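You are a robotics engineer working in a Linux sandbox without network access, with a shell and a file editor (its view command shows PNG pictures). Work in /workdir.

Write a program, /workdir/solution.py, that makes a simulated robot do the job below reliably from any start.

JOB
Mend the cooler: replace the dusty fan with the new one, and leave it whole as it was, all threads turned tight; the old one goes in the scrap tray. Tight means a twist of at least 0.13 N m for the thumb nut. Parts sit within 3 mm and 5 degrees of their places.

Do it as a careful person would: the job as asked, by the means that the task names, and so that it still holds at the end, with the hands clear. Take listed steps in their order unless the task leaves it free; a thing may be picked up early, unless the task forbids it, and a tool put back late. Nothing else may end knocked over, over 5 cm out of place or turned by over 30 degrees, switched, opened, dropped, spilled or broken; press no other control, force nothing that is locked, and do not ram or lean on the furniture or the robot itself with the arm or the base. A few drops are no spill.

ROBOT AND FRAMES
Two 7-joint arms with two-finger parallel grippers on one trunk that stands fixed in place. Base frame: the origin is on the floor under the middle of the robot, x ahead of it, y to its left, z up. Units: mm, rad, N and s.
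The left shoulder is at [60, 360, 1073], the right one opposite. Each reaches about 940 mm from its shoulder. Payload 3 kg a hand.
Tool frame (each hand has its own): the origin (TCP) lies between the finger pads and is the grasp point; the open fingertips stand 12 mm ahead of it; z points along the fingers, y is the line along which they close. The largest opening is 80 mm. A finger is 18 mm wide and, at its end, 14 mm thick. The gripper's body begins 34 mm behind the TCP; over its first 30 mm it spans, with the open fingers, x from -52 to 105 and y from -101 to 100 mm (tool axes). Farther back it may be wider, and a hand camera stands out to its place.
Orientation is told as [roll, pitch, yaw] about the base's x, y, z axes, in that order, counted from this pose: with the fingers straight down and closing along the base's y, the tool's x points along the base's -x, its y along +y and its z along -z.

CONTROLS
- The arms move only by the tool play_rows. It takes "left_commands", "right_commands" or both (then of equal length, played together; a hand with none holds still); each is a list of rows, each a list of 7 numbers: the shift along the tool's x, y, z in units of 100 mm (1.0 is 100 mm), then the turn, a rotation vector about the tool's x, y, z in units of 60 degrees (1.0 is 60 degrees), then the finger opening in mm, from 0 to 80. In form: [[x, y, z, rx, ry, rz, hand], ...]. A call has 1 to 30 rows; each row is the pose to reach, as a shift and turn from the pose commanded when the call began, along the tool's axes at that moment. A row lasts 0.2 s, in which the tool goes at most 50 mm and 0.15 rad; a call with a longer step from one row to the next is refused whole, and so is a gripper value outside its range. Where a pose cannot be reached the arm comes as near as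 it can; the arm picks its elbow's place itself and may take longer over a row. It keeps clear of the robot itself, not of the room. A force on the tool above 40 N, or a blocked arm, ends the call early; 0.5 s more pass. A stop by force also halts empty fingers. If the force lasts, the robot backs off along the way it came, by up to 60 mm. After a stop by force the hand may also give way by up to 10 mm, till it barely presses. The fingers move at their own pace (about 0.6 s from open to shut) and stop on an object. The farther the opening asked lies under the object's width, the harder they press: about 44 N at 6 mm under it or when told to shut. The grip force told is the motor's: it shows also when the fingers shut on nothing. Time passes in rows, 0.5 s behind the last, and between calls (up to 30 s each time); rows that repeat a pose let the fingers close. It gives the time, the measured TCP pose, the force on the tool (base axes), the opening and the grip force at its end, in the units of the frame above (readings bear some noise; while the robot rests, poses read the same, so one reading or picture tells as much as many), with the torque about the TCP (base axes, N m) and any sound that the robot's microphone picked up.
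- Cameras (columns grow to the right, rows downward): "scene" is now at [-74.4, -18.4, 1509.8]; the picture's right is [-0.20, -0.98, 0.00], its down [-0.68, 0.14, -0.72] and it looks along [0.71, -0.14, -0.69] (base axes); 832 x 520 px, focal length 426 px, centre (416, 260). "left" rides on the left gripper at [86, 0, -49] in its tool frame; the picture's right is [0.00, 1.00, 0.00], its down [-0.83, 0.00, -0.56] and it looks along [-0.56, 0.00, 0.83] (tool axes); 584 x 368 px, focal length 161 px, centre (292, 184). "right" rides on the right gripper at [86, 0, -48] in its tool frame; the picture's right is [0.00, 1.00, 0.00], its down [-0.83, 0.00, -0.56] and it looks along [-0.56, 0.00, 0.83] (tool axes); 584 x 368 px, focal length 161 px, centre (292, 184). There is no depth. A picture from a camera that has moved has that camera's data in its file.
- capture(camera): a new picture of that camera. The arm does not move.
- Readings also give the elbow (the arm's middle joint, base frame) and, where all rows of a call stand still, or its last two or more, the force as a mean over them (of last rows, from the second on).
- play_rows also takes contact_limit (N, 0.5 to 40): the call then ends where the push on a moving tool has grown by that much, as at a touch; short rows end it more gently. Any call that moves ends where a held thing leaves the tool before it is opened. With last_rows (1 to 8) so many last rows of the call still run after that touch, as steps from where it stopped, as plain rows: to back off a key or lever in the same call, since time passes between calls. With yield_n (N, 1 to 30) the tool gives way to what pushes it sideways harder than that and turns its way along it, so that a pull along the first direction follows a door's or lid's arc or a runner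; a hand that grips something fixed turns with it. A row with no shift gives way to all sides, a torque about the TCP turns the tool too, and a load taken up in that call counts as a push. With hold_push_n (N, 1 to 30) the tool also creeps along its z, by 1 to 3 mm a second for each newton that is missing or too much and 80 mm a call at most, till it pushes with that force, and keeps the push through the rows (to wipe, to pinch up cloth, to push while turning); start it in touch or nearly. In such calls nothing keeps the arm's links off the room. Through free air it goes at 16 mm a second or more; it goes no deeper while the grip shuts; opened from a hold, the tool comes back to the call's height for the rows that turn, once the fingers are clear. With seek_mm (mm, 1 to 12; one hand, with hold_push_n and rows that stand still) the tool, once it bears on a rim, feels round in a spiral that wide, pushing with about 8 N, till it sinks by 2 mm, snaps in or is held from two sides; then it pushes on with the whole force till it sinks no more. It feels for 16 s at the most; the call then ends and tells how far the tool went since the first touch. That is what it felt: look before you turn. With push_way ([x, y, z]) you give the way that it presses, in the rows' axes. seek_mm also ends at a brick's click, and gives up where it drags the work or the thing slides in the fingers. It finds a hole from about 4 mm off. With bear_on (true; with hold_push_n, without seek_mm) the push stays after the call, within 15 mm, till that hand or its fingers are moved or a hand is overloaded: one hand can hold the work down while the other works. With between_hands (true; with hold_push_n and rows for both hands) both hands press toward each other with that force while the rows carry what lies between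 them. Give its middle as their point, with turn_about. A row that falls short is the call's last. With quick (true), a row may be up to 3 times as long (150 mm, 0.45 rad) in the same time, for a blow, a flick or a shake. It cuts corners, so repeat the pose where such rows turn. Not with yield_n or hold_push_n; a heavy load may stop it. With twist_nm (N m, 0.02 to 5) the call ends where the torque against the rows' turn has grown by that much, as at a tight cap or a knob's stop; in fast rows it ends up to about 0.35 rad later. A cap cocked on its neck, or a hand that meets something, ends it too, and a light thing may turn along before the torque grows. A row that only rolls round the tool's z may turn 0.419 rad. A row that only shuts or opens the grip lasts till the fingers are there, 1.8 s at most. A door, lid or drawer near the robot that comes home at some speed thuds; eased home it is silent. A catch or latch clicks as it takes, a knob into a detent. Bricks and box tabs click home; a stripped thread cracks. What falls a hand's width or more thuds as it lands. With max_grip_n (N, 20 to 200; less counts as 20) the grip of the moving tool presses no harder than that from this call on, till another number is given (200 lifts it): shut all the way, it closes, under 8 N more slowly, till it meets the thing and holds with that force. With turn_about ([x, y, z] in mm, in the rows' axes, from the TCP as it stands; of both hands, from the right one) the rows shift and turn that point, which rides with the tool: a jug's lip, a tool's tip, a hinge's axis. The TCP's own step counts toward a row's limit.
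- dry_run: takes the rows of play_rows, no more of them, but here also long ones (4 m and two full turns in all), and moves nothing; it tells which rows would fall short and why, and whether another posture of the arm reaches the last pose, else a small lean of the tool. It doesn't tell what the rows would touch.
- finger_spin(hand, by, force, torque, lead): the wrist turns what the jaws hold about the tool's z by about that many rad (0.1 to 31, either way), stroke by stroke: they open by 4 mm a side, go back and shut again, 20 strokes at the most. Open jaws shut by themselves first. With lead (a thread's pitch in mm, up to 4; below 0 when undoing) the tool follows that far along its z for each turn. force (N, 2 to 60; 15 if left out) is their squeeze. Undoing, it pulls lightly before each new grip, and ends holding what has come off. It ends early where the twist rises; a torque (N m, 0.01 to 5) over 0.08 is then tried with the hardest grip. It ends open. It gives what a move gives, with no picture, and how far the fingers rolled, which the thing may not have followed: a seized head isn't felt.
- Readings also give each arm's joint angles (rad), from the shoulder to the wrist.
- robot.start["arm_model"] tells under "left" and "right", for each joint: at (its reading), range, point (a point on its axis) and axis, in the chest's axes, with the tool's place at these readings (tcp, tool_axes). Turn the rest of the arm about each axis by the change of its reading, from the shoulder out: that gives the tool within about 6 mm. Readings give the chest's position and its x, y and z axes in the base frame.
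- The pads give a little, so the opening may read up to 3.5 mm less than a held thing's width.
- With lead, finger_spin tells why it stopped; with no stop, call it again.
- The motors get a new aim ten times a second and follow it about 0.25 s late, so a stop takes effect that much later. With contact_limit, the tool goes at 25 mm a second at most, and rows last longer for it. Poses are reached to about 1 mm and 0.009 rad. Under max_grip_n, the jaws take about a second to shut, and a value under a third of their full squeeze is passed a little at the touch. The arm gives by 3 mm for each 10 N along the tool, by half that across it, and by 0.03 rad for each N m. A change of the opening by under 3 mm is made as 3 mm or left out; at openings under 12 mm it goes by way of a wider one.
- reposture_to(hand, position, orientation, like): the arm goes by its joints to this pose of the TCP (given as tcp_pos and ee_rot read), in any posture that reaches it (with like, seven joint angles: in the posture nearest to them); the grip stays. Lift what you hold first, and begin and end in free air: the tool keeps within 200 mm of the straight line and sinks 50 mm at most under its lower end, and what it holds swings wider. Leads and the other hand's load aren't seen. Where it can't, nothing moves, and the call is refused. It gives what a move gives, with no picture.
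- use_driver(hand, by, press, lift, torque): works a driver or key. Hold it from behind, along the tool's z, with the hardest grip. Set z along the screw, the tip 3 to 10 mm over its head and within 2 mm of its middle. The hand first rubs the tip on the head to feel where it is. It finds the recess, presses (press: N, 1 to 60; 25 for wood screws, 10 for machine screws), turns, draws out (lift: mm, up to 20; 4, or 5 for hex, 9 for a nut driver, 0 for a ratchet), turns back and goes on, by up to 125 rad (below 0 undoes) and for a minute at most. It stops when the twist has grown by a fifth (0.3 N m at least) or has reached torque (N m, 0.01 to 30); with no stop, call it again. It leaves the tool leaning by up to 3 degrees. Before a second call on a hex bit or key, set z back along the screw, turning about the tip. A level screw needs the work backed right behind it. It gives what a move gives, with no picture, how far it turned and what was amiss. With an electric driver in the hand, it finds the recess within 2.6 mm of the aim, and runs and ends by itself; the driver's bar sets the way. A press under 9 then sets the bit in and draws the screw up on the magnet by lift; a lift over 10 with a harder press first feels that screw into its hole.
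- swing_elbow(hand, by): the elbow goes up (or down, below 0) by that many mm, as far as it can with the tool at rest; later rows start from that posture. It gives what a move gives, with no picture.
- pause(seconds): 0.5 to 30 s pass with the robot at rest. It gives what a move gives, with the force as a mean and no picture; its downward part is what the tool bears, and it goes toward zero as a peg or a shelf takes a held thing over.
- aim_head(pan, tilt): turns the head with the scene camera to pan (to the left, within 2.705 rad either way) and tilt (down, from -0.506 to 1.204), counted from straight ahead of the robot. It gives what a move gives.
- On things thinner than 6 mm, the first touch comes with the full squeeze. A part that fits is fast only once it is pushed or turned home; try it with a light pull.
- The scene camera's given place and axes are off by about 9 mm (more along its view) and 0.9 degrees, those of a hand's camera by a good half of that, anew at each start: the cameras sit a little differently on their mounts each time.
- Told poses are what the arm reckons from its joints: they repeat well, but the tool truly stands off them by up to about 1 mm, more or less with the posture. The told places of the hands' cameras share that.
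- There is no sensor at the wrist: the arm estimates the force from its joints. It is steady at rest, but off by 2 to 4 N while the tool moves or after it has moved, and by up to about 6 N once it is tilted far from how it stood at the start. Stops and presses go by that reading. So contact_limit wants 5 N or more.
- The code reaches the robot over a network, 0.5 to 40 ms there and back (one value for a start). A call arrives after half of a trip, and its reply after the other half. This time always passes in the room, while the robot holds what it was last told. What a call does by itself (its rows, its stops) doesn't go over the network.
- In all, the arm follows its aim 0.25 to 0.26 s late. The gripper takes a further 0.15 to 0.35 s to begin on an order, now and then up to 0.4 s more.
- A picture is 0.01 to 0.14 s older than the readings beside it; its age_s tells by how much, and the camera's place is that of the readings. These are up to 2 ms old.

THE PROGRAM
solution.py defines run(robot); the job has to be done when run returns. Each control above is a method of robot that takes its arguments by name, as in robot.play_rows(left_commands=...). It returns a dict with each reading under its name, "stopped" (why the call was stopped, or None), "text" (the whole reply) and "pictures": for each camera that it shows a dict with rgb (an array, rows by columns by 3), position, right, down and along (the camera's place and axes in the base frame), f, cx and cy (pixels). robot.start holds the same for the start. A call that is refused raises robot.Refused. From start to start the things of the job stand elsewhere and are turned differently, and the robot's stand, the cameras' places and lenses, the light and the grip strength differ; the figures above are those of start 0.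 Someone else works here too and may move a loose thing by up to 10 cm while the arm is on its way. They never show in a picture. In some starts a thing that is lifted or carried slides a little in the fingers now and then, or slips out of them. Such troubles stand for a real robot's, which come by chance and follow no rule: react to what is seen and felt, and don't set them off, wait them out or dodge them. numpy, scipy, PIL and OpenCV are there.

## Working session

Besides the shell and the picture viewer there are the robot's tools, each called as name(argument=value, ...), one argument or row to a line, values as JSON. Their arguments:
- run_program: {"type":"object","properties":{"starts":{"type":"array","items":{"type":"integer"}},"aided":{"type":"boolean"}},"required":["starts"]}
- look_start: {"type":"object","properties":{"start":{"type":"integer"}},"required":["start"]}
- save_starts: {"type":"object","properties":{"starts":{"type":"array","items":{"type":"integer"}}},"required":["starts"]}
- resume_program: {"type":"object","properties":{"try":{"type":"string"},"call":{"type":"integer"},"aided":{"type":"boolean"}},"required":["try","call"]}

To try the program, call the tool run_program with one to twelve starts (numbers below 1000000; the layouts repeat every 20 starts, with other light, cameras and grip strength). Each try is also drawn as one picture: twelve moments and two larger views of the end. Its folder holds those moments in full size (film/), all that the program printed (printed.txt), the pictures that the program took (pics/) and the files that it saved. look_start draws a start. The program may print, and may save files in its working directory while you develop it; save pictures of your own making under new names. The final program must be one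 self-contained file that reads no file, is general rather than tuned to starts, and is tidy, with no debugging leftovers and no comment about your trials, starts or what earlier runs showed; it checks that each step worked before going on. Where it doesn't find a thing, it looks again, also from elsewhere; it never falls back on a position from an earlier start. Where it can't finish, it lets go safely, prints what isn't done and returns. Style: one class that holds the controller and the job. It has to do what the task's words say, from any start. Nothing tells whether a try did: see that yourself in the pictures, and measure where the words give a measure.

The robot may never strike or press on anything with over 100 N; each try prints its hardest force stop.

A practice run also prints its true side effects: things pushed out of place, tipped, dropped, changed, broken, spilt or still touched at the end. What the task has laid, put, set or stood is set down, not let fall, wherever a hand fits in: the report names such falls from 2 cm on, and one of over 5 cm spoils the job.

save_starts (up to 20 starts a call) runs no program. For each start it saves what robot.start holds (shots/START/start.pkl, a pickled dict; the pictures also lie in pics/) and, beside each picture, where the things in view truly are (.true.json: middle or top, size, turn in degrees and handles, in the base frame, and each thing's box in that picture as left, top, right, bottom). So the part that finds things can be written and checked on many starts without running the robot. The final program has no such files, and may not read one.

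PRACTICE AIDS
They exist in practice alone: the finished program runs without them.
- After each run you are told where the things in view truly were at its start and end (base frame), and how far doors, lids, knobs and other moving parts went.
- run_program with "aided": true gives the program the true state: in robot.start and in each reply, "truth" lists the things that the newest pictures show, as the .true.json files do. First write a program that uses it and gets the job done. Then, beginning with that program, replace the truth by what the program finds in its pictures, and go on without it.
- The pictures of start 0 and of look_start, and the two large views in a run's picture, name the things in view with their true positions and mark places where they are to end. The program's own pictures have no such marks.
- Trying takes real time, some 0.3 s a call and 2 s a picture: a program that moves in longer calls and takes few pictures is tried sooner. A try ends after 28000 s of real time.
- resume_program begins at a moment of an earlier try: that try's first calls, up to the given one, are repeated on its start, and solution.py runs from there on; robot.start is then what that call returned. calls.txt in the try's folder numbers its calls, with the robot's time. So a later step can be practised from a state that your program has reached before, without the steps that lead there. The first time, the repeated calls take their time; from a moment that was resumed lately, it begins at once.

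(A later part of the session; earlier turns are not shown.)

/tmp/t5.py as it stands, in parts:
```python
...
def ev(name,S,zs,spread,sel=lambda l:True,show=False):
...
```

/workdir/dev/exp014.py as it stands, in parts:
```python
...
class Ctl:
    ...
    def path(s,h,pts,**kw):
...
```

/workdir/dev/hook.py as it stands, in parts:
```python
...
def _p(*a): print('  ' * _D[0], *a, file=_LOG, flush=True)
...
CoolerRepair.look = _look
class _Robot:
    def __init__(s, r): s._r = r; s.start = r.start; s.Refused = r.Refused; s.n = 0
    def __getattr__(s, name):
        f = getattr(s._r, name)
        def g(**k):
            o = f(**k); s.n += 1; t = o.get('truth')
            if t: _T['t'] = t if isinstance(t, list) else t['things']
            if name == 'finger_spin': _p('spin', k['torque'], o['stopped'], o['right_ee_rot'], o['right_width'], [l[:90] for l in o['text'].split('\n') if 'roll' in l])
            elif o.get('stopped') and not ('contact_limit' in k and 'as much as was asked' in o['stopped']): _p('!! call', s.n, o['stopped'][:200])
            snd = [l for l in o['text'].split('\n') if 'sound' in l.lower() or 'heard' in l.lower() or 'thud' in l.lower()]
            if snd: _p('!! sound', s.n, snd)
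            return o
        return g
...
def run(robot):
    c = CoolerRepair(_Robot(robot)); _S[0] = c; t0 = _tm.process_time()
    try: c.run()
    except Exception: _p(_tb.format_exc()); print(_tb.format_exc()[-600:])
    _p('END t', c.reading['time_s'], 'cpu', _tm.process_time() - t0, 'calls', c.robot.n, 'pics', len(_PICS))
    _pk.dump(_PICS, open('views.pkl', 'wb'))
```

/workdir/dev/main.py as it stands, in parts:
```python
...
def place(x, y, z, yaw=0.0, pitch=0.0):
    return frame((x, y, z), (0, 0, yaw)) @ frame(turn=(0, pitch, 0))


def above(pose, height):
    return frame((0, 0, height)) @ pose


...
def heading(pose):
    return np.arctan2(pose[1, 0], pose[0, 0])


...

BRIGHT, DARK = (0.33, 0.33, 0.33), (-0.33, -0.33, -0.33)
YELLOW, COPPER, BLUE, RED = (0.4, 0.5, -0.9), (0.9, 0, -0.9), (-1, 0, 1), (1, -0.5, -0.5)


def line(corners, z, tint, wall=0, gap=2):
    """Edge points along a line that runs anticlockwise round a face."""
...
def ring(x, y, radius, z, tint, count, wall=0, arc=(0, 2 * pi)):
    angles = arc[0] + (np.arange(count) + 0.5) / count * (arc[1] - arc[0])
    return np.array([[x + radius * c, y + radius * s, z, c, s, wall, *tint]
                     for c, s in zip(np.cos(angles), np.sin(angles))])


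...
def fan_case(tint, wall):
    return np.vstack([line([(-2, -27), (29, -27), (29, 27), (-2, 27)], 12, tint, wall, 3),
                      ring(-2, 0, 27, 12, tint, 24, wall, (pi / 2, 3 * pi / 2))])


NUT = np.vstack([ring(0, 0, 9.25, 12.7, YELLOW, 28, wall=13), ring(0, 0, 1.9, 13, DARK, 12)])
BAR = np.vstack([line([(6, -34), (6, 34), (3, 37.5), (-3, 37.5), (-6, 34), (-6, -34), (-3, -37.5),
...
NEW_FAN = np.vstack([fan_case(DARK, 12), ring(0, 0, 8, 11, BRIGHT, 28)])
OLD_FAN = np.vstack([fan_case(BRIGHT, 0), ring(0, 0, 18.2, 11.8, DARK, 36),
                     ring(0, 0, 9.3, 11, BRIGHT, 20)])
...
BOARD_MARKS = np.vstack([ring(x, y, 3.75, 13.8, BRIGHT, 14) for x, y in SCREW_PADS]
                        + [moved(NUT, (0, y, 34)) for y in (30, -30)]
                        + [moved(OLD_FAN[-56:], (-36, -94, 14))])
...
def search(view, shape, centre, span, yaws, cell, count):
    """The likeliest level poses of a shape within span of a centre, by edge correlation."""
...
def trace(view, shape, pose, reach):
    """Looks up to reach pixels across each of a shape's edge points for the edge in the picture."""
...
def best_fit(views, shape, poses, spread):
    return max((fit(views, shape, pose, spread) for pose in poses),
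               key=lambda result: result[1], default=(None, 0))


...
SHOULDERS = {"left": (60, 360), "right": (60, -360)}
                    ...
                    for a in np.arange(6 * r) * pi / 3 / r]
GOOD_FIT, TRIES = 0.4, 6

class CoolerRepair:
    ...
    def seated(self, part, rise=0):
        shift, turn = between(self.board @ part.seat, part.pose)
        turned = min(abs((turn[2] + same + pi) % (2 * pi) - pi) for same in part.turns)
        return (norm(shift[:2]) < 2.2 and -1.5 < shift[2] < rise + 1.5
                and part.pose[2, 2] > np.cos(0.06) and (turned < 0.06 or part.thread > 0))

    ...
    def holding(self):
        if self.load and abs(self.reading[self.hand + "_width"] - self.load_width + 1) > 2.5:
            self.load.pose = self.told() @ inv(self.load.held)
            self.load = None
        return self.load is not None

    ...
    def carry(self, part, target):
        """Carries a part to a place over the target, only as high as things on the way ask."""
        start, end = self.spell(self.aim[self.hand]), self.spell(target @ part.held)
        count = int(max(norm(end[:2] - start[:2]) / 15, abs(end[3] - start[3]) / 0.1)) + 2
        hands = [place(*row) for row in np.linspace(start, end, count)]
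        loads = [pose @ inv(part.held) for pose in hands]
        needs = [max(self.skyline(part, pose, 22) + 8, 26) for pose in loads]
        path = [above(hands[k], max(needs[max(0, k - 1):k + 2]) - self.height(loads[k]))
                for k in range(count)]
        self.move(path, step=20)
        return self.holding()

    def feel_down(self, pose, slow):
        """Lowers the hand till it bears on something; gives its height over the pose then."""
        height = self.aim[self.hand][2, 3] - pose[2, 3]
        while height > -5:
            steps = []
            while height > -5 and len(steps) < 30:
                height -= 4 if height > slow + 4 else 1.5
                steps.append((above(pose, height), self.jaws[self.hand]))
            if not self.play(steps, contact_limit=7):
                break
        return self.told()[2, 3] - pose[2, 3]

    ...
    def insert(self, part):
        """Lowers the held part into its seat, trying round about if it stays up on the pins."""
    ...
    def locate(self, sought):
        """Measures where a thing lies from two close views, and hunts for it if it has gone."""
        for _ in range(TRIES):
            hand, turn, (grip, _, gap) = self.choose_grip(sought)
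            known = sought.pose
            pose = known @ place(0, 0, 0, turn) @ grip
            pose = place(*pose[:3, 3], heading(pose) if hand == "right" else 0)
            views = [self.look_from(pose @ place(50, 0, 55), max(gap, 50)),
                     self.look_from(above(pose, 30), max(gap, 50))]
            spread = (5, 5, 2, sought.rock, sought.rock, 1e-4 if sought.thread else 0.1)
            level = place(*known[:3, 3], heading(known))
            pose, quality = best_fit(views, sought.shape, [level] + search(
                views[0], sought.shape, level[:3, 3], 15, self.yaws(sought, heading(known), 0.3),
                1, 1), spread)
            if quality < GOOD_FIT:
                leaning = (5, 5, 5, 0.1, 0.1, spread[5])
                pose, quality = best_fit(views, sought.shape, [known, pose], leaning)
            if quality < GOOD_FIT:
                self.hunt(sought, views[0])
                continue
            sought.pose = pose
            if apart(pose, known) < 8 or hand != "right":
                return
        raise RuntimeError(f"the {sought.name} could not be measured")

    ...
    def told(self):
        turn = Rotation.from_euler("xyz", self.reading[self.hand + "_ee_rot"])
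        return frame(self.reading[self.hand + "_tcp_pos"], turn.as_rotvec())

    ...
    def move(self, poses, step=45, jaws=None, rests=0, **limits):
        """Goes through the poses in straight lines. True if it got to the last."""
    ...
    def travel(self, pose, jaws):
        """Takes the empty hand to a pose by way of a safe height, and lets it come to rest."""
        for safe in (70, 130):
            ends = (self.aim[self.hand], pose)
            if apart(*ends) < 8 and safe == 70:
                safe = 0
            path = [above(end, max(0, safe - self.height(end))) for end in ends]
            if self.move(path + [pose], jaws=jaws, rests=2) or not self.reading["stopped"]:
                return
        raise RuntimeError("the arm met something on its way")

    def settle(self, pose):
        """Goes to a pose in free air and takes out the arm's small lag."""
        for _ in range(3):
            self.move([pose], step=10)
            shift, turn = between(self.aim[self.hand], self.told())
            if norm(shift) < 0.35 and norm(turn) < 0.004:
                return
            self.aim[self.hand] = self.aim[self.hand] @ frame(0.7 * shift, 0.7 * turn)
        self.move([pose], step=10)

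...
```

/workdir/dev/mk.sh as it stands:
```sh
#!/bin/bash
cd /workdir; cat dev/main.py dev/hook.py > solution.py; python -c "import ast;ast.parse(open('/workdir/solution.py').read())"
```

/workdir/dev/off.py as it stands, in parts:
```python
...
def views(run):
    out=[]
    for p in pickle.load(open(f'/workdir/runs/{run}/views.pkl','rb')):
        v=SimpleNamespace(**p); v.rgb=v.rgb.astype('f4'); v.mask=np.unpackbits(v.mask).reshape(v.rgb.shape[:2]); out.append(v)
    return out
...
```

View /workdir/v/sc.png

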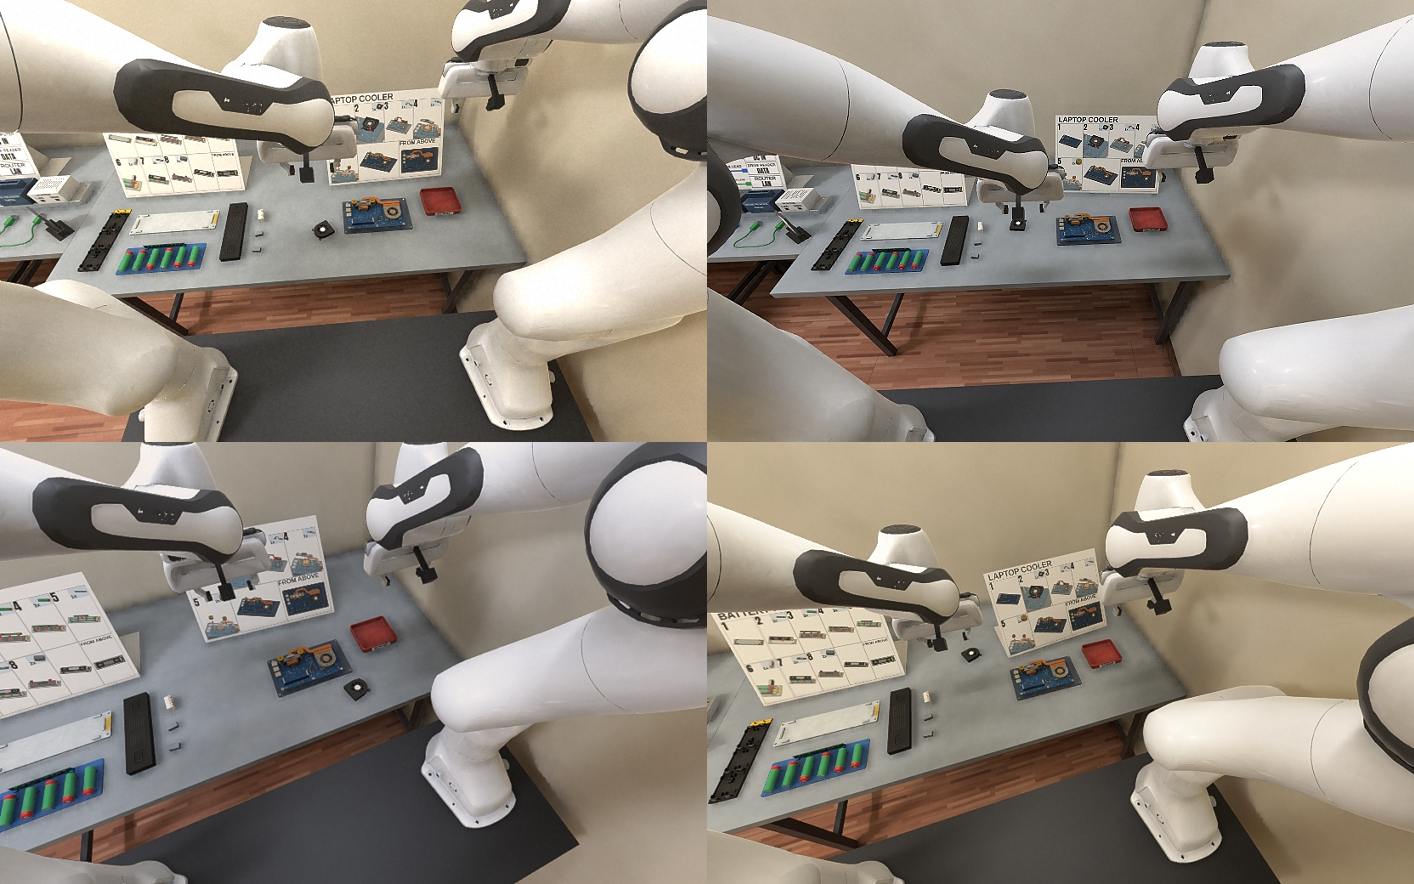

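```bash
cd /workdir && cp dev/main.py dev/main_015.py && python - <<'E'
import re
s=open('dev/main.py').read()
def rep(a,b,n=1):
    global s
    assert s.count(a)>=1,(a,s.count(a))
    if n==1: assert s.count(a)==1,(a,s.count(a))
    s=s.replace(a,b)
rep('''BRIGHT, DARK = (0.33, 0.33, 0.33), (-0.33, -0.33, -0.33)
YELLOW, COPPER, BLUE, RED = (0.4, 0.5, -0.9), (0.9, 0, -0.9), (-1, 0, 1), (1, -0.5, -0.5)
''','''BRIGHT, DARK, BLACK = (0.33, 0.33, 0.33), (-0.33, -0.33, -0.33), (0.5, 0, -1.1)
BRASS, COPPER, STEEL = (0.5, 0.8, -0.7), (0.9, 0, -0.9), (0, 0.3, 1.2)
BLUE, RED = (-1, 0, 1), (1, -0.5, -0.5)
''')
a=s.index('NUT = np.vstack'); b=s.index('OLD_FAN = ')
s=s[:a]+'''NUT = np.vstack([ring(0, 0, 9, 13, BRASS, 28), ring(0, 0, 1.75, 13, DARK, 12)])
BAR_OUTLINE = line([(6.1, -34), (6.1, 34), (4, 37.5), (-4, 37.5), (-6.1, 34), (-6.1, -34),
                    (-4, -37.5), (4, -37.5), (6.1, -34)], 4, STEEL, gap=3)
BAR = np.vstack([BAR_OUTLINE, ring(0, 30, 1.9, 4, DARK, 16), ring(0, -30, 1.9, 4, DARK, 16)])
PIPE = np.vstack([
    line([(6.6, -65.2), (9.4, -59.6), (26.2, -50.9), (29.7, -46.6), (31.5, -41), (31.5, -10),
          (30.5, -4.6), (27.8, 0.3), (20, 4.8)], 16, COPPER, 3),
    line([(19.2, -4.9), (22.3, -11), (22.3, -38), (19.5, -44), (2.8, -51.7), (-3, -63.8)],
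         16, COPPER, 3),
    line([(15.2, 15.2), (-15.2, 15.2), (-15.2, -15.2), (15.2, -15.2)], 12, COPPER, 9.5),
    line([(-6, -66.7), (-13.4, -66.7), (-13.4, -121.3), (-6, -121.3)], 13, COPPER, 1)])
NEW_FAN = np.vstack([fan_case(BLACK, 12), ring(0, 0, 7.9, 11, BRIGHT, 28)])
'''+s[b:]
rep('''        count = int(max(norm(end[:2]''','''        count = int(max(norm(end[:2]''')
rep('-1.5 < shift[2] < rise + 1.5','-1.8 < shift[2] < rise + 1.8')
rep('norm(shift[:2]) < 2.2','norm(shift[:2]) < 2.7')
rep('''        """Carries a part to a place over the target, only as high as things on the way ask."""
''','''        """Carries a part to a place over the target, only as high as things on the way ask."""
        self.raise_elbow()
''')
rep('''        self.move(path, step=20)
        return self.holding()
''','''        arrived = self.move(path, step=20)
        if not arrived:
            self.raise_elbow()
            self.move([above(self.aim[self.hand], 30)], step=10)
            arrived = self.move([above(path[-1], 30 + max(needs) - needs[-1]), path[-1]], step=20)
        return self.holding() and arrived
''')
rep('''        height = self.aim[self.hand][2, 3] - pose[2, 3]
        while height > -5:
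''','''        height = self.aim[self.hand][2, 3] - pose[2, 3]
        pose = above(self.aim[self.hand], -height)
        while height > -5:
''')
rep('''            spread = (5, 5, 2, sought.rock, sought.rock, 1e-4 if sought.thread else 0.1)
            level = place(*known[:3, 3], heading(known))
            pose, quality = best_fit(views, sought.shape, [level] + search(
                views[0], sought.shape, level[:3, 3], 15, self.yaws(sought, heading(known), 0.3),
                1, 1), spread)
''','''            shape, level = sought.shape, place(*known[:3, 3], heading(known))
            spread = [5, 5, 2, sought.rock, sought.rock, 1e-4 if sought.thread else 0.1]
            if sought is self.bar and self.seated(sought):
                # The studs fill the bar's holes, and without these its height can't be told.
                shape, spread[2], level[2, 3] = BAR_OUTLINE, 0.01, (self.board @ sought.seat)[2, 3]
            yaws = self.yaws(sought, heading(known), 0.3)
            poses = [level] + search(views[0], shape, level[:3, 3], 15, yaws, 1, 1)
            pose, quality = best_fit(views, shape, poses, spread)
''')
rep('''        for safe in (70, 130):
            ends =''','''        for safe in (70, 130):
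            self.raise_elbow()
            ends =''')
rep('''    def settle(self, pose):''','''    def raise_elbow(self):
        """Swings the elbow back up where turns of the wrist have made it lean toward the wall."""
        shoulder = SHOULDERS[self.hand]
        x, y = self.aim[self.hand][:2, 3] - shoulder
        lean = (self.reading[self.hand + "_elbow"][:2] - np.array(shoulder)) @ (-y, x) / np.hypot(x, y)
        if lean * np.sign(shoulder[1]) > 30:
            self.reading = self.robot.swing_elbow(hand=self.hand, by=200)

    def settle(self, pose):''')
rep('GOOD_FIT, TRIES = 0.4, 6','GOOD_FIT, TRIES = 0.5, 6')
open('dev/main.py','w').write(s)
h=open('dev/hook.py').read()
h=h.replace('''            if name == 'finger_spin':''','''            if name == 'swing_elbow': _p('swing', k, _lean(s.last, k['hand']), '->', _lean(o, k['hand']), o['stopped'], 'tcp moved', np.round(np.array(o[k['hand'] + '_tcp_pos']) - s.last[k['hand'] + '_tcp_pos'], 1), 'dt %.1f' % (o['time_s'] - s.last['time_s']))
            s.last = o; _T['ey'] = min(_T.get('ey', 0), o['right_elbow'][1])
            if name == 'finger_spin':''')
h=h.replace('''class _Robot:''','''def _lean(o, hand):
    sh = np.array(SHOULDERS[hand]); x, y = np.array(o[hand + '_tcp_pos'][:2]) - sh
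    return round((o[hand + '_elbow'][:2] - sh) @ (-y, x) / np.hypot(x, y)), o[hand + '_elbow'][1]
class _Robot:''')
h=h.replace("'pics', len(_PICS))","'pics', len(_PICS), 'elbow y', _T.get('ey'))")
open('dev/hook.py','w').write(h)
E
cat > /tmp/t9.py <<'E'
import sys; sys.path.insert(0,'/tmp')
from t5 import *
print('bar seat'); ev('clamp bar',BAR_OUTLINE,(30,),(5,5,.01,.002,.002,.1),sel=lambda l:l.x[2]>10)
K=ev('clamp bar',BAR_OUTLINE,(30,),(5,5,.01,.002,.002,.1),sel=lambda l:l.x[2]>10 and l.ids[0]<70,show=True)
print('bar'); ev('clamp bar',BAR,(0,),(5,5,2,.002,.002,.1),sel=lambda l:l.x[2]<10,show=True)
print('pipe'); ev('heat pipe',PIPE,(0,14),(5,5,2,.03,.03,.1))
print('nut'); ev('thumb nut',NUT,(0,34,38.3),(5,5,2,.002,.002,1e-4))
print('fan'); ev('new fan',NEW_FAN,(0,14),(5,5,2,.002,.002,.1),show=True)
for r in (0,1,2,13):
    V=views(f'015_start{r}'); B=V[12].board; q=[]
    for v in V[2:10]:
        v.camera=v.camera@V[12].mount; q.append(trace(v,BOARD_MARKS,B,2).quality)
    print(np.round(q,2))
E
python /tmp/t9.py
```

```text
bar seat
  z 30 29 q mean 0.72 min 0.64 dz 0.00 sd 0.00 max 0.00 dxy [0.01 0.89]
      015_start0 [24, 25] (0.06 -0.80 30.00 | 0.2 0.0 0.1) 0.7
      015_start0 [61, 62] (0.50 -0.19 30.00 | 0.1 0.0 0.3) 0.66
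      015_start0 [64, 65] (-0.65 -0.01 30.00 | 0.1 0.0 -0.1) 0.66
      015_start0 [67, 68] (0.09 -0.14 30.00 | 0.1 0.0 0.0) 0.64
      015_start1 [24, 25] (-0.09 -0.37 30.00 | -0.0 0.0 0.2) 0.77
      015_start2 [24, 25] (-0.30 -0.58 30.00 | 0.0 -0.0 -0.1) 0.7
      015_start2 [27, 28] (0.38 -0.85 30.00 | -0.0 -0.0 -0.2) 0.75
      015_start2 [30, 31] (0.21 -0.75 30.00 | 0.1 -0.0 -0.4) 0.73
      015_start2 [67, 68] (-0.23 -0.24 30.00 | -0.0 -0.0 -0.1) 0.75
      015_start13 [27, 28] (-0.07 -0.45 30.00 | 0.1 0.0 0.1) 0.71
      015_start13 [64, 65] (-0.44 -0.85 30.00 | 0.1 0.0 -0.1) 0.7
      015_start13 [67, 68] (-0.68 -0.50 30.00 | 0.1 0.0 -0.4) 0.73
  z 30 12 q mean 0.71 min 0.64 dz 0.00 sd 0.00 max 0.00 dxy [-0.    0.77]
bar
      015_start0 [27, 28] (-150.75 -118.42 -0.35 | 0.2 0.0 0.0) 0.74
      015_start0 [58, 59] (-150.72 -118.32 -0.41 | 0.2 0.0 0.1) 0.66
      015_start1 [27, 28] (-150.28 60.92 -0.43 | 0.2 0.0 0.0) 0.72
      015_start2 [33, 34] (-139.47 101.24 -0.13 | 0.1 0.0 -0.9) 0.68
      015_start2 [64, 65] (-139.51 101.33 -0.27 | 0.2 0.0 -0.9) 0.72
      015_start13 [30, 31] (70.85 120.29 -0.01 | 0.2 -0.0 0.0) 0.81
      015_start13 [61, 62] (70.75 120.30 -0.01 | 0.1 0.0 0.1) 0.83
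  z 0 7 q mean 0.74 min 0.66 dz -0.23 sd 0.17 max 0.43 dxy [0.07 0.39]
pipe
  z 14 9 q mean 0.83 min 0.79 dz 0.38 sd 0.14 max 0.64 dxy [-0.04  0.05]
  z 0 7 q mean 0.89 min 0.84 dz -1.74 sd 0.19 max 2.07 dxy [-0.31  0.21]
nut
  z 34 19 q mean 0.95 min 0.88 dz 0.04 sd 0.48 max 1.20 dxy [ 0.04 -0.28]
  z 0 14 q mean 0.96 min 0.90 dz -0.33 sd 0.27 max 0.77 dxy [ 0.04 -0.19]
  z 38.3 7 q mean 0.94 min 0.90 dz -0.06 sd 0.29 max 0.55 dxy [ 0.05 -0.17]
fan
      015_start0 [46, 47] (-72.43 139.40 -1.20 | -0.0 -0.2 -131.3) 0.97
      015_start0 [49, 50] (-35.49 -94.16 13.60 | -0.0 0.4 0.1) 0.9
      015_start0 [93, 94] (-35.96 -94.11 13.75 | -0.0 0.1 -0.2) 0.67
      015_start2 [52, 53] (-157.38 -11.20 -0.68 | 0.1 -0.5 -174.0) 0.94
      015_start2 [55, 56] (-35.92 -93.34 13.79 | -0.0 0.3 0.1) 0.9
      015_start2 [118, 119] (-36.19 -93.39 14.18 | -0.0 0.1 0.3) 0.68
      015_start13 [49, 50] (88.93 -123.33 -0.43 | 0.0 -0.1 -53.0) 0.8
      015_start13 [52, 53] (-35.56 -93.84 13.82 | 0.0 0.6 0.4) 0.88
  z 0 3 q mean 0.90 min 0.80 dz -0.77 sd 0.32 max 1.20 dxy [-0.03  0.02]
  z 14 5 q mean 0.80 min 0.67 dz -0.17 sd 0.19 max 0.40 dxy [-0.06 -0.03]
[0.88 0.88 0.93 0.9  0.92 0.94 0.9  0.83]
[0.84 0.85 0.93 0.93 0.9  0.91 0.9  0.87]
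[0.87 0.82 0.81 0.86 0.93 0.91 0.9  0.83]
[0.86 0.85 0.85 0.89 0.93 0.92 0.9  0.84]
```

```bash
cd /workdir && dev/mk.sh
```

```text
(no output)
```

run_program(
  starts=[1,3,6,7,8,9,14,15],
  aided=true,
)

```text
start 1: the program ran to its end; ended at 5 s after 4 calls; force stops 0; side effects: none; picture: runs/016_start1/film.png
truly, at the start (base frame, mm): new fan middle [463.0, 60.0, 746.0], turned -150.0 degrees; copper heat pipe middle [548.0, -131.0, 762.0], turned -90.0 degrees; clamp bar middle [540.0, -78.0, 777.0], turned -90.0 degrees; thumb nut middle [540.0, -48.0, 781.0], turned -90.0 degrees; thumb nut middle [540.0, -108.0, 781.0], turned -90.0 degrees; dusty fan middle [504.0, -172.0, 760.0], turned -90.0 degrees; scrap tray top [547.0, -345.0, 744.0], turned -90.0 degrees; scrap tray middle [547.0, -345.0, 751.0], turned -90.0 degrees; leaflet middle [766.0, -172.0, 873.0], turned -88.0 degrees; rubber foot middle [407.0, 265.0, 746.0], turned -95.0 degrees; rubber foot middle [467.0, 265.0, 746.0], turned -81.0 degrees; plug block middle [537.0, 265.0, 750.0], turned -82.0 degrees; battery cover middle [487.0, 345.0, 750.0], turned 2.0 degrees
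truly, at the end (base frame, mm): new fan middle [463.0, 60.0, 746.0], turned -150.0 degrees; copper heat pipe middle [548.0, -131.0, 762.0], turned -90.0 degrees; clamp bar middle [540.0, -78.0, 777.0], turned -90.0 degrees; thumb nut middle [540.0, -48.0, 781.0], turned -90.0 degrees; thumb nut middle [540.0, -108.0, 781.0], turned -90.0 degrees; dusty fan middle [504.0, -172.0, 760.0], turned -90.0 degrees; scrap tray top [547.0, -345.0, 744.0], turned -90.0 degrees; scrap tray middle [547.0, -345.0, 751.0], turned -90.0 degrees; leaflet middle [766.0, -172.0, 873.0], turned -88.0 degrees; battery cover middle [487.0, 345.0, 750.0], turned 2.0 degrees; battery cell middle [395.0, 450.0, 753.0], turned -180.0 degrees; rubber foot middle [407.0, 265.0, 746.0], turned -95.0 degrees; rubber foot middle [467.0, 265.0, 746.0], turned -81.0 degrees; plug block middle [537.0, 265.0, 750.0], turned -82.0 degrees; protection board middle [442.0, 550.0, 753.0], turned -90.0 degrees; cell holder middle [403.0, 550.0, 745.0], turned -90.0 degrees
in find_board
    view = self.look_from(place(x, y, TABLE_GUESS + 260))
  File "solution.py", line 627, in look_from
    return self.look()
           ~~~~~~~~~^^
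  File "solution.py", line 947, in _look
    v = _look0(s); v.n = len(_PICS)
  File "solution.py", line 598, in look
    picture = self.robot.capture(camera=self.hand)["pictures"][self.hand]
              ~~~~~~~~~~~~~~~~~~^^^^^^^^^^^^^^^^^^
  File "solution.py", line 962, in g
    s.last = o; _T['ey'] = min(_T.get('ey', 0), o['right_elbow'][1])
                                                ~^^^^^^^^^^^^^^^
KeyError: 'right_elbow'

start 3: the program ran to its end; ended at 5 s after 4 calls; force stops 0; side effects: none; picture: runs/016_start3/film.png
truly, at the start (base frame, mm): new fan middle [538.0, 3.0, 746.0], turned -32.0 degrees; copper heat pipe middle [698.0, -131.0, 762.0], turned -90.0 degrees; clamp bar middle [690.0, -78.0, 777.0], turned -90.0 degrees; thumb nut middle [690.0, -48.0, 781.0], turned -90.0 degrees; thumb nut middle [690.0, -108.0, 781.0], turned -90.0 degrees; dusty fan middle [654.0, -172.0, 760.0], turned -90.0 degrees; scrap tray top [697.0, -345.0, 744.0], turned -90.0 degrees; scrap tray middle [697.0, -345.0, 751.0], turned -90.0 degrees; rubber foot middle [557.0, 265.0, 746.0], turned -95.0 degrees; rubber foot middle [617.0, 265.0, 746.0], turned -81.0 degrees; plug block middle [687.0, 265.0, 750.0], turned -82.0 degrees; battery cover middle [637.0, 345.0, 750.0], turned 2.0 degrees; battery cell middle [545.0, 450.0, 753.0], turned -180.0 degrees
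truly, at the end (base frame, mm): new fan middle [538.0, 3.0, 746.0], turned -32.0 degrees; copper heat pipe middle [698.0, -131.0, 762.0], turned -90.0 degrees; clamp bar middle [690.0, -78.0, 777.0], turned -90.0 degrees; thumb nut middle [690.0, -48.0, 781.0], turned -90.0 degrees; thumb nut middle [690.0, -108.0, 781.0], turned -90.0 degrees; dusty fan middle [654.0, -172.0, 760.0], turned -90.0 degrees; scrap tray top [697.0, -345.0, 744.0], turned -90.0 degrees; battery cell middle [545.0, 450.0, 753.0], turned -180.0 degrees; rubber foot middle [557.0, 265.0, 746.0], turned -95.0 degrees; scrap tray middle [697.0, -345.0, 751.0], turned -90.0 degrees; battery cover middle [637.0, 345.0, 750.0], turned 2.0 degrees; rubber foot middle [617.0, 265.0, 746.0], turned -81.0 degrees; cell holder middle [553.0, 550.0, 745.0], turned -90.0 degrees; protection board middle [592.0, 550.0, 753.0], turned -90.0 degrees; plug block middle [687.0, 265.0, 750.0], turned -82.0 degrees
in find_board
    view = self.look_from(place(x, y, TABLE_GUESS + 260))
  File "solution.py", line 627, in look_from
    return self.look()
           ~~~~~~~~~^^
  File "solution.py", line 947, in _look
    v = _look0(s); v.n = len(_PICS)
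  File "solution.py", line 598, in look
    picture = self.robot.capture(camera=self.hand)["pictures"][self.hand]
              ~~~~~~~~~~~~~~~~~~^^^^^^^^^^^^^^^^^^
  File "solution.py", line 962, in g
    s.last = o; _T['ey'] = min(_T.get('ey', 0), o['right_elbow'][1])
                                                ~^^^^^^^^^^^^^^^
KeyError: 'right_elbow'

start 6: the program ran to its end; ended at 5 s after 4 calls; force stops 0; side effects: none; picture: runs/016_start6/film.png
truly, at the start (base frame, mm): new fan middle [495.0, 115.0, 746.0], turned -76.0 degrees; copper heat pipe middle [598.0, -131.0, 762.0], turned -90.0 degrees; clamp bar middle [590.0, -78.0, 777.0], turned -90.0 degrees; thumb nut middle [590.0, -48.0, 781.0], turned -90.0 degrees; thumb nut middle [590.0, -108.0, 781.0], turned -90.0 degrees; dusty fan middle [554.0, -172.0, 760.0], turned -90.0 degrees; scrap tray top [597.0, -345.0, 744.0], turned -90.0 degrees; scrap tray middle [597.0, -345.0, 751.0], turned -90.0 degrees; rubber foot middle [457.0, 265.0, 746.0], turned -95.0 degrees; rubber foot middle [517.0, 265.0, 746.0], turned -81.0 degrees; plug block middle [587.0, 265.0, 750.0], turned -82.0 degrees; leaflet middle [832.0, -111.0, 873.0], turned -84.0 degrees
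truly, at the end (base frame, mm): new fan middle [495.0, 115.0, 746.0], turned -76.0 degrees; copper heat pipe middle [598.0, -131.0, 762.0], turned -90.0 degrees; clamp bar middle [590.0, -78.0, 777.0], turned -90.0 degrees; thumb nut middle [590.0, -48.0, 781.0], turned -90.0 degrees; thumb nut middle [590.0, -108.0, 781.0], turned -90.0 degrees; dusty fan middle [554.0, -172.0, 760.0], turned -90.0 degrees; scrap tray top [597.0, -345.0, 744.0], turned -90.0 degrees; scrap tray middle [597.0, -345.0, 751.0], turned -90.0 degrees; battery cell middle [445.0, 450.0, 753.0], turned 180.0 degrees; rubber foot middle [457.0, 265.0, 746.0], turned -95.0 degrees; battery cover middle [537.0, 345.0, 750.0], turned 2.0 degrees; rubber foot middle [517.0, 265.0, 746.0], turned -81.0 degrees; leaflet middle [832.0, -111.0, 873.0], turned -84.0 degrees; protection board middle [492.0, 550.0, 753.0], turned -90.0 degrees; plug block middle [587.0, 265.0, 750.0], turned -82.0 degrees; cell holder middle [453.0, 550.0, 745.0], turned -90.0 degrees
in find_board
    view = self.look_from(place(x, y, TABLE_GUESS + 260))
  File "solution.py", line 627, in look_from
    return self.look()
           ~~~~~~~~~^^
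  File "solution.py", line 947, in _look
    v = _look0(s); v.n = len(_PICS)
  File "solution.py", line 598, in look
    picture = self.robot.capture(camera=self.hand)["pictures"][self.hand]
              ~~~~~~~~~~~~~~~~~~^^^^^^^^^^^^^^^^^^
  File "solution.py", line 962, in g
    s.last = o; _T['ey'] = min(_T.get('ey', 0), o['right_elbow'][1])
                                                ~^^^^^^^^^^^^^^^
KeyError: 'right_elbow'

start 7: the program ran to its end; ended at 5 s after 4 calls; force stops 0; side effects: none; picture: runs/016_start7/film.png
truly, at the start (base frame, mm): new fan middle [583.0, 162.0, 746.0], turned -35.0 degrees; copper heat pipe middle [548.0, -131.0, 762.0], turned -90.0 degrees; clamp bar middle [540.0, -78.0, 777.0], turned -90.0 degrees; thumb nut middle [540.0, -48.0, 781.0], turned -90.0 degrees; thumb nut middle [540.0, -108.0, 781.0], turned -90.0 degrees; dusty fan middle [504.0, -172.0, 760.0], turned -90.0 degrees; scrap tray top [547.0, -345.0, 744.0], turned -90.0 degrees; scrap tray middle [547.0, -345.0, 751.0], turned -90.0 degrees; plug block middle [537.0, 265.0, 750.0], turned -82.0 degrees; rubber foot middle [467.0, 265.0, 746.0], turned -81.0 degrees; battery cover middle [487.0, 345.0, 750.0], turned 2.0 degrees; leaflet middle [758.0, -242.0, 873.0], turned -98.0 degrees; rubber foot middle [407.0, 265.0, 746.0], turned -95.0 degrees
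truly, at the end (base frame, mm): new fan middle [583.0, 162.0, 746.0], turned -35.0 degrees; copper heat pipe middle [548.0, -131.0, 762.0], turned -90.0 degrees; clamp bar middle [540.0, -78.0, 777.0], turned -90.0 degrees; thumb nut middle [540.0, -48.0, 781.0], turned -90.0 degrees; thumb nut middle [540.0, -108.0, 781.0], turned -90.0 degrees; dusty fan middle [504.0, -172.0, 760.0], turned -90.0 degrees; scrap tray top [547.0, -345.0, 744.0], turned -90.0 degrees; scrap tray middle [547.0, -345.0, 751.0], turned -90.0 degrees; leaflet middle [758.0, -242.0, 873.0], turned -98.0 degrees; battery cover middle [487.0, 345.0, 750.0], turned 2.0 degrees; battery cell middle [395.0, 450.0, 753.0], turned -180.0 degrees; rubber foot middle [407.0, 265.0, 746.0], turned -95.0 degrees; rubber foot middle [467.0, 265.0, 746.0], turned -81.0 degrees; plug block middle [537.0, 265.0, 750.0], turned -82.0 degrees; protection board middle [442.0, 550.0, 753.0], turned -90.0 degrees; cell holder middle [403.0, 550.0, 745.0], turned -90.0 degrees
in find_board
    view = self.look_from(place(x, y, TABLE_GUESS + 260))
  File "solution.py", line 627, in look_from
    return self.look()
           ~~~~~~~~~^^
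  File "solution.py", line 947, in _look
    v = _look0(s); v.n = len(_PICS)
  File "solution.py", line 598, in look
    picture = self.robot.capture(camera=self.hand)["pictures"][self.hand]
              ~~~~~~~~~~~~~~~~~~^^^^^^^^^^^^^^^^^^
  File "solution.py", line 962, in g
    s.last = o; _T['ey'] = min(_T.get('ey', 0), o['right_elbow'][1])
                                                ~^^^^^^^^^^^^^^^
KeyError: 'right_elbow'

start 8: the program ran to its end; ended at 5 s after 4 calls; force stops 0; side effects: none; picture: runs/016_start8/film.png
truly, at the start (base frame, mm): new fan middle [702.0, 131.0, 746.0], turned 84.0 degrees; copper heat pipe middle [698.0, -131.0, 762.0], turned -90.0 degrees; clamp bar middle [690.0, -78.0, 777.0], turned -90.0 degrees; thumb nut middle [690.0, -48.0, 781.0], turned -90.0 degrees; thumb nut middle [690.0, -108.0, 781.0], turned -90.0 degrees; dusty fan middle [654.0, -172.0, 760.0], turned -90.0 degrees; scrap tray top [697.0, -345.0, 744.0], turned -90.0 degrees; rubber foot middle [557.0, 265.0, 746.0], turned -95.0 degrees; rubber foot middle [617.0, 265.0, 746.0], turned -81.0 degrees; plug block middle [687.0, 265.0, 750.0], turned -82.0 degrees; scrap tray middle [697.0, -345.0, 751.0], turned -90.0 degrees; battery cover middle [637.0, 345.0, 750.0], turned 2.0 degrees
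truly, at the end (base frame, mm): new fan middle [702.0, 131.0, 746.0], turned 84.0 degrees; copper heat pipe middle [698.0, -131.0, 762.0], turned -90.0 degrees; clamp bar middle [690.0, -78.0, 777.0], turned -90.0 degrees; thumb nut middle [690.0, -48.0, 781.0], turned -90.0 degrees; thumb nut middle [690.0, -108.0, 781.0], turned -90.0 degrees; dusty fan middle [654.0, -172.0, 760.0], turned -90.0 degrees; scrap tray top [697.0, -345.0, 744.0], turned -90.0 degrees; battery cell middle [545.0, 450.0, 753.0], turned -180.0 degrees; rubber foot middle [557.0, 265.0, 746.0], turned -95.0 degrees; scrap tray middle [697.0, -345.0, 751.0], turned -90.0 degrees; battery cover middle [637.0, 345.0, 750.0], turned 2.0 degrees; rubber foot middle [617.0, 265.0, 746.0], turned -81.0 degrees; cell holder middle [553.0, 550.0, 745.0], turned -90.0 degrees; protection board middle [592.0, 550.0, 753.0], turned -90.0 degrees; plug block middle [687.0, 265.0, 750.0], turned -82.0 degrees
in find_board
    view = self.look_from(place(x, y, TABLE_GUESS + 260))
  File "solution.py", line 627, in look_from
    return self.look()
           ~~~~~~~~~^^
  File "solution.py", line 947, in _look
    v = _look0(s); v.n = len(_PICS)
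  File "solution.py", line 598, in look
    picture = self.robot.capture(camera=self.hand)["pictures"][self.hand]
              ~~~~~~~~~~~~~~~~~~^^^^^^^^^^^^^^^^^^
  File "solution.py", line 962, in g
    s.last = o; _T['ey'] = min(_T.get('ey', 0), o['right_elbow'][1])
                                                ~^^^^^^^^^^^^^^^
KeyError: 'right_elbow'

start 9: the program ran to its end; ended at 6 s after 4 calls; force stops 0; side effects: none; picture: runs/016_start9/film.png
truly, at the start (base frame, mm): new fan middle [566.0, 160.0, 746.0], turned 110.0 degrees; copper heat pipe middle [598.0, -131.0, 762.0], turned -90.0 degrees; clamp bar middle [590.0, -78.0, 777.0], turned -90.0 degrees; thumb nut middle [590.0, -48.0, 781.0], turned -90.0 degrees; thumb nut middle [590.0, -108.0, 781.0], turned -90.0 degrees; dusty fan middle [554.0, -172.0, 760.0], turned -90.0 degrees; scrap tray top [597.0, -345.0, 744.0], turned -90.0 degrees; plug block middle [587.0, 265.0, 750.0], turned -82.0 degrees; rubber foot middle [517.0, 265.0, 746.0], turned -81.0 degrees; battery cover middle [537.0, 345.0, 750.0], turned 2.0 degrees; rubber foot middle [457.0, 265.0, 746.0], turned -95.0 degrees; scrap tray middle [597.0, -345.0, 751.0], turned -90.0 degrees; leaflet middle [792.0, -128.0, 873.0], turned -86.0 degrees
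truly, at the end (base frame, mm): new fan middle [566.0, 160.0, 746.0], turned 110.0 degrees; copper heat pipe middle [598.0, -131.0, 762.0], turned -90.0 degrees; clamp bar middle [590.0, -78.0, 777.0], turned -90.0 degrees; thumb nut middle [590.0, -48.0, 781.0], turned -90.0 degrees; thumb nut middle [590.0, -108.0, 781.0], turned -90.0 degrees; dusty fan middle [554.0, -172.0, 760.0], turned -90.0 degrees; scrap tray top [597.0, -345.0, 744.0], turned -90.0 degrees; scrap tray middle [597.0, -345.0, 751.0], turned -90.0 degrees; battery cell middle [445.0, 450.0, 753.0], turned -180.0 degrees; rubber foot middle [457.0, 265.0, 746.0], turned -95.0 degrees; leaflet middle [792.0, -128.0, 873.0], turned -86.0 degrees; battery cover middle [537.0, 345.0, 750.0], turned 2.0 degrees; rubber foot middle [517.0, 265.0, 746.0], turned -81.0 degrees; protection board middle [492.0, 550.0, 753.0], turned -90.0 degrees; plug block middle [587.0, 265.0, 750.0], turned -82.0 degrees; cell holder middle [453.0, 550.0, 745.0], turned -90.0 degrees
in find_board
    view = self.look_from(place(x, y, TABLE_GUESS + 260))
  File "solution.py", line 627, in look_from
    return self.look()
           ~~~~~~~~~^^
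  File "solution.py", line 947, in _look
    v = _look0(s); v.n = len(_PICS)
  File "solution.py", line 598, in look
    picture = self.robot.capture(camera=self.hand)["pictures"][self.hand]
              ~~~~~~~~~~~~~~~~~~^^^^^^^^^^^^^^^^^^
  File "solution.py", line 962, in g
    s.last = o; _T['ey'] = min(_T.get('ey', 0), o['right_elbow'][1])
                                                ~^^^^^^^^^^^^^^^
KeyError: 'right_elbow'

start 14: the program ran to its end; ended at 6 s after 4 calls; force stops 0; side effects: none; picture: runs/016_start14/film.png
truly, at the start (base frame, mm): new fan middle [334.0, -219.0, 746.0], turned 15.0 degrees; copper heat pipe middle [498.0, -131.0, 762.0], turned -90.0 degrees; clamp bar middle [490.0, -78.0, 777.0], turned -90.0 degrees; thumb nut middle [490.0, -48.0, 781.0], turned -90.0 degrees; thumb nut middle [490.0, -108.0, 781.0], turned -90.0 degrees; dusty fan middle [454.0, -172.0, 760.0], turned -90.0 degrees; scrap tray top [497.0, -345.0, 744.0], turned -90.0 degrees; scrap tray middle [497.0, -345.0, 751.0], turned -90.0 degrees; leaflet middle [756.0, -68.0, 873.0], turned -94.0 degrees; plug block middle [487.0, 265.0, 750.0], turned -82.0 degrees; rubber foot middle [417.0, 265.0, 746.0], turned -81.0 degrees; rubber foot middle [357.0, 265.0, 746.0], turned -95.0 degrees; battery cover middle [437.0, 345.0, 750.0], turned 2.0 degrees
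truly, at the end (base frame, mm): new fan middle [334.0, -219.0, 746.0], turned 15.0 degrees; copper heat pipe middle [498.0, -131.0, 762.0], turned -90.0 degrees; clamp bar middle [490.0, -78.0, 777.0], turned -90.0 degrees; thumb nut middle [490.0, -48.0, 781.0], turned -90.0 degrees; thumb nut middle [490.0, -108.0, 781.0], turned -90.0 degrees; dusty fan middle [454.0, -172.0, 760.0], turned -90.0 degrees; scrap tray top [497.0, -345.0, 744.0], turned -90.0 degrees; scrap tray middle [497.0, -345.0, 751.0], turned -90.0 degrees; battery cover middle [437.0, 345.0, 750.0], turned 2.0 degrees; leaflet middle [756.0, -68.0, 873.0], turned -94.0 degrees; battery cell middle [345.0, 450.0, 753.0], turned -180.0 degrees; rubber foot middle [417.0, 265.0, 746.0], turned -81.0 degrees; rubber foot middle [357.0, 265.0, 746.0], turned -95.0 degrees; plug block middle [487.0, 265.0, 750.0], turned -82.0 degrees; protection board middle [392.0, 550.0, 753.0], turned -90.0 degrees; cell holder middle [353.0, 550.0, 745.0], turned -90.0 degrees
in find_board
    view = self.look_from(place(x, y, TABLE_GUESS + 260))
  File "solution.py", line 627, in look_from
    return self.look()
           ~~~~~~~~~^^
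  File "solution.py", line 947, in _look
    v = _look0(s); v.n = len(_PICS)
  File "solution.py", line 598, in look
    picture = self.robot.capture(camera=self.hand)["pictures"][self.hand]
              ~~~~~~~~~~~~~~~~~~^^^^^^^^^^^^^^^^^^
  File "solution.py", line 962, in g
    s.last = o; _T['ey'] = min(_T.get('ey', 0), o['right_elbow'][1])
                                                ~^^^^^^^^^^^^^^^
KeyError: 'right_elbow'

start 15: the program ran to its end; ended at 6 s after 4 calls; force stops 0; side effects: none; picture: runs/016_start15/film.png
truly, at the start (base frame, mm): new fan middle [623.0, -146.0, 746.0], turned 102.0 degrees; copper heat pipe middle [548.0, -181.0, 762.0], turned -90.0 degrees; clamp bar middle [540.0, -128.0, 777.0], turned -90.0 degrees; thumb nut middle [540.0, -98.0, 781.0], turned -90.0 degrees; thumb nut middle [540.0, -158.0, 781.0], turned -90.0 degrees; dusty fan middle [504.0, -222.0, 760.0], turned -90.0 degrees; scrap tray top [547.0, -395.0, 744.0], turned -90.0 degrees; rubber foot middle [407.0, 215.0, 746.0], turned -95.0 degrees; rubber foot middle [467.0, 215.0, 746.0], turned -81.0 degrees; plug block middle [537.0, 215.0, 750.0], turned -82.0 degrees; scrap tray middle [547.0, -395.0, 751.0], turned -90.0 degrees; battery cover middle [487.0, 295.0, 750.0], turned 2.0 degrees
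truly, at the end (base frame, mm): new fan middle [623.0, -146.0, 746.0], turned 102.0 degrees; copper heat pipe middle [548.0, -181.0, 762.0], turned -90.0 degrees; clamp bar middle [540.0, -128.0, 777.0], turned -90.0 degrees; thumb nut middle [540.0, -98.0, 781.0], turned -90.0 degrees; thumb nut middle [540.0, -158.0, 781.0], turned -90.0 degrees; dusty fan middle [504.0, -222.0, 760.0], turned -90.0 degrees; scrap tray top [547.0, -395.0, 744.0], turned -90.0 degrees; battery cell middle [395.0, 400.0, 753.0], turned 180.0 degrees; battery cover middle [487.0, 295.0, 750.0], turned 2.0 degrees; protection board middle [442.0, 500.0, 753.0], turned -90.0 degrees; scrap tray middle [547.0, -395.0, 751.0], turned -90.0 degrees; rubber foot middle [407.0, 215.0, 746.0], turned -95.0 degrees; cell holder middle [403.0, 500.0, 745.0], turned -90.0 degrees; rubber foot middle [467.0, 215.0, 746.0], turned -81.0 degrees; plug block middle [537.0, 215.0, 750.0], turned -82.0 degrees; leaflet middle [834.0, -293.0, 873.0], turned -97.0 degrees
in find_board
    view = self.look_from(place(x, y, TABLE_GUESS + 260))
  File "solution.py", line 627, in look_from
    return self.look()
           ~~~~~~~~~^^
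  File "solution.py", line 947, in _look
    v = _look0(s); v.n = len(_PICS)
  File "solution.py", line 598, in look
    picture = self.robot.capture(camera=self.hand)["pictures"][self.hand]
              ~~~~~~~~~~~~~~~~~~^^^^^^^^^^^^^^^^^^
  File "solution.py", line 962, in g
    s.last = o; _T['ey'] = min(_T.get('ey', 0), o['right_elbow'][1])
                                                ~^^^^^^^^^^^^^^^
KeyError: 'right_elbow'
```

```bash
cd /workdir && sed -i "s/            s.last = o; _T\['ey'\] = /            if 'right_elbow' in o: s.last = o; _T['ey'] = /; s/print(_tb.format_exc()\[-600:\])/print(_tb.format_exc()[-120:])/" dev/hook.py && grep -n "right_elbow" dev/hook.py && dev/mk.sh && rm -rf runs/016*
```

```text
58:            if 'right_elbow' in o: s.last = o; _T['ey'] = min(_T.get('ey', 0), o['right_elbow'][1])
```

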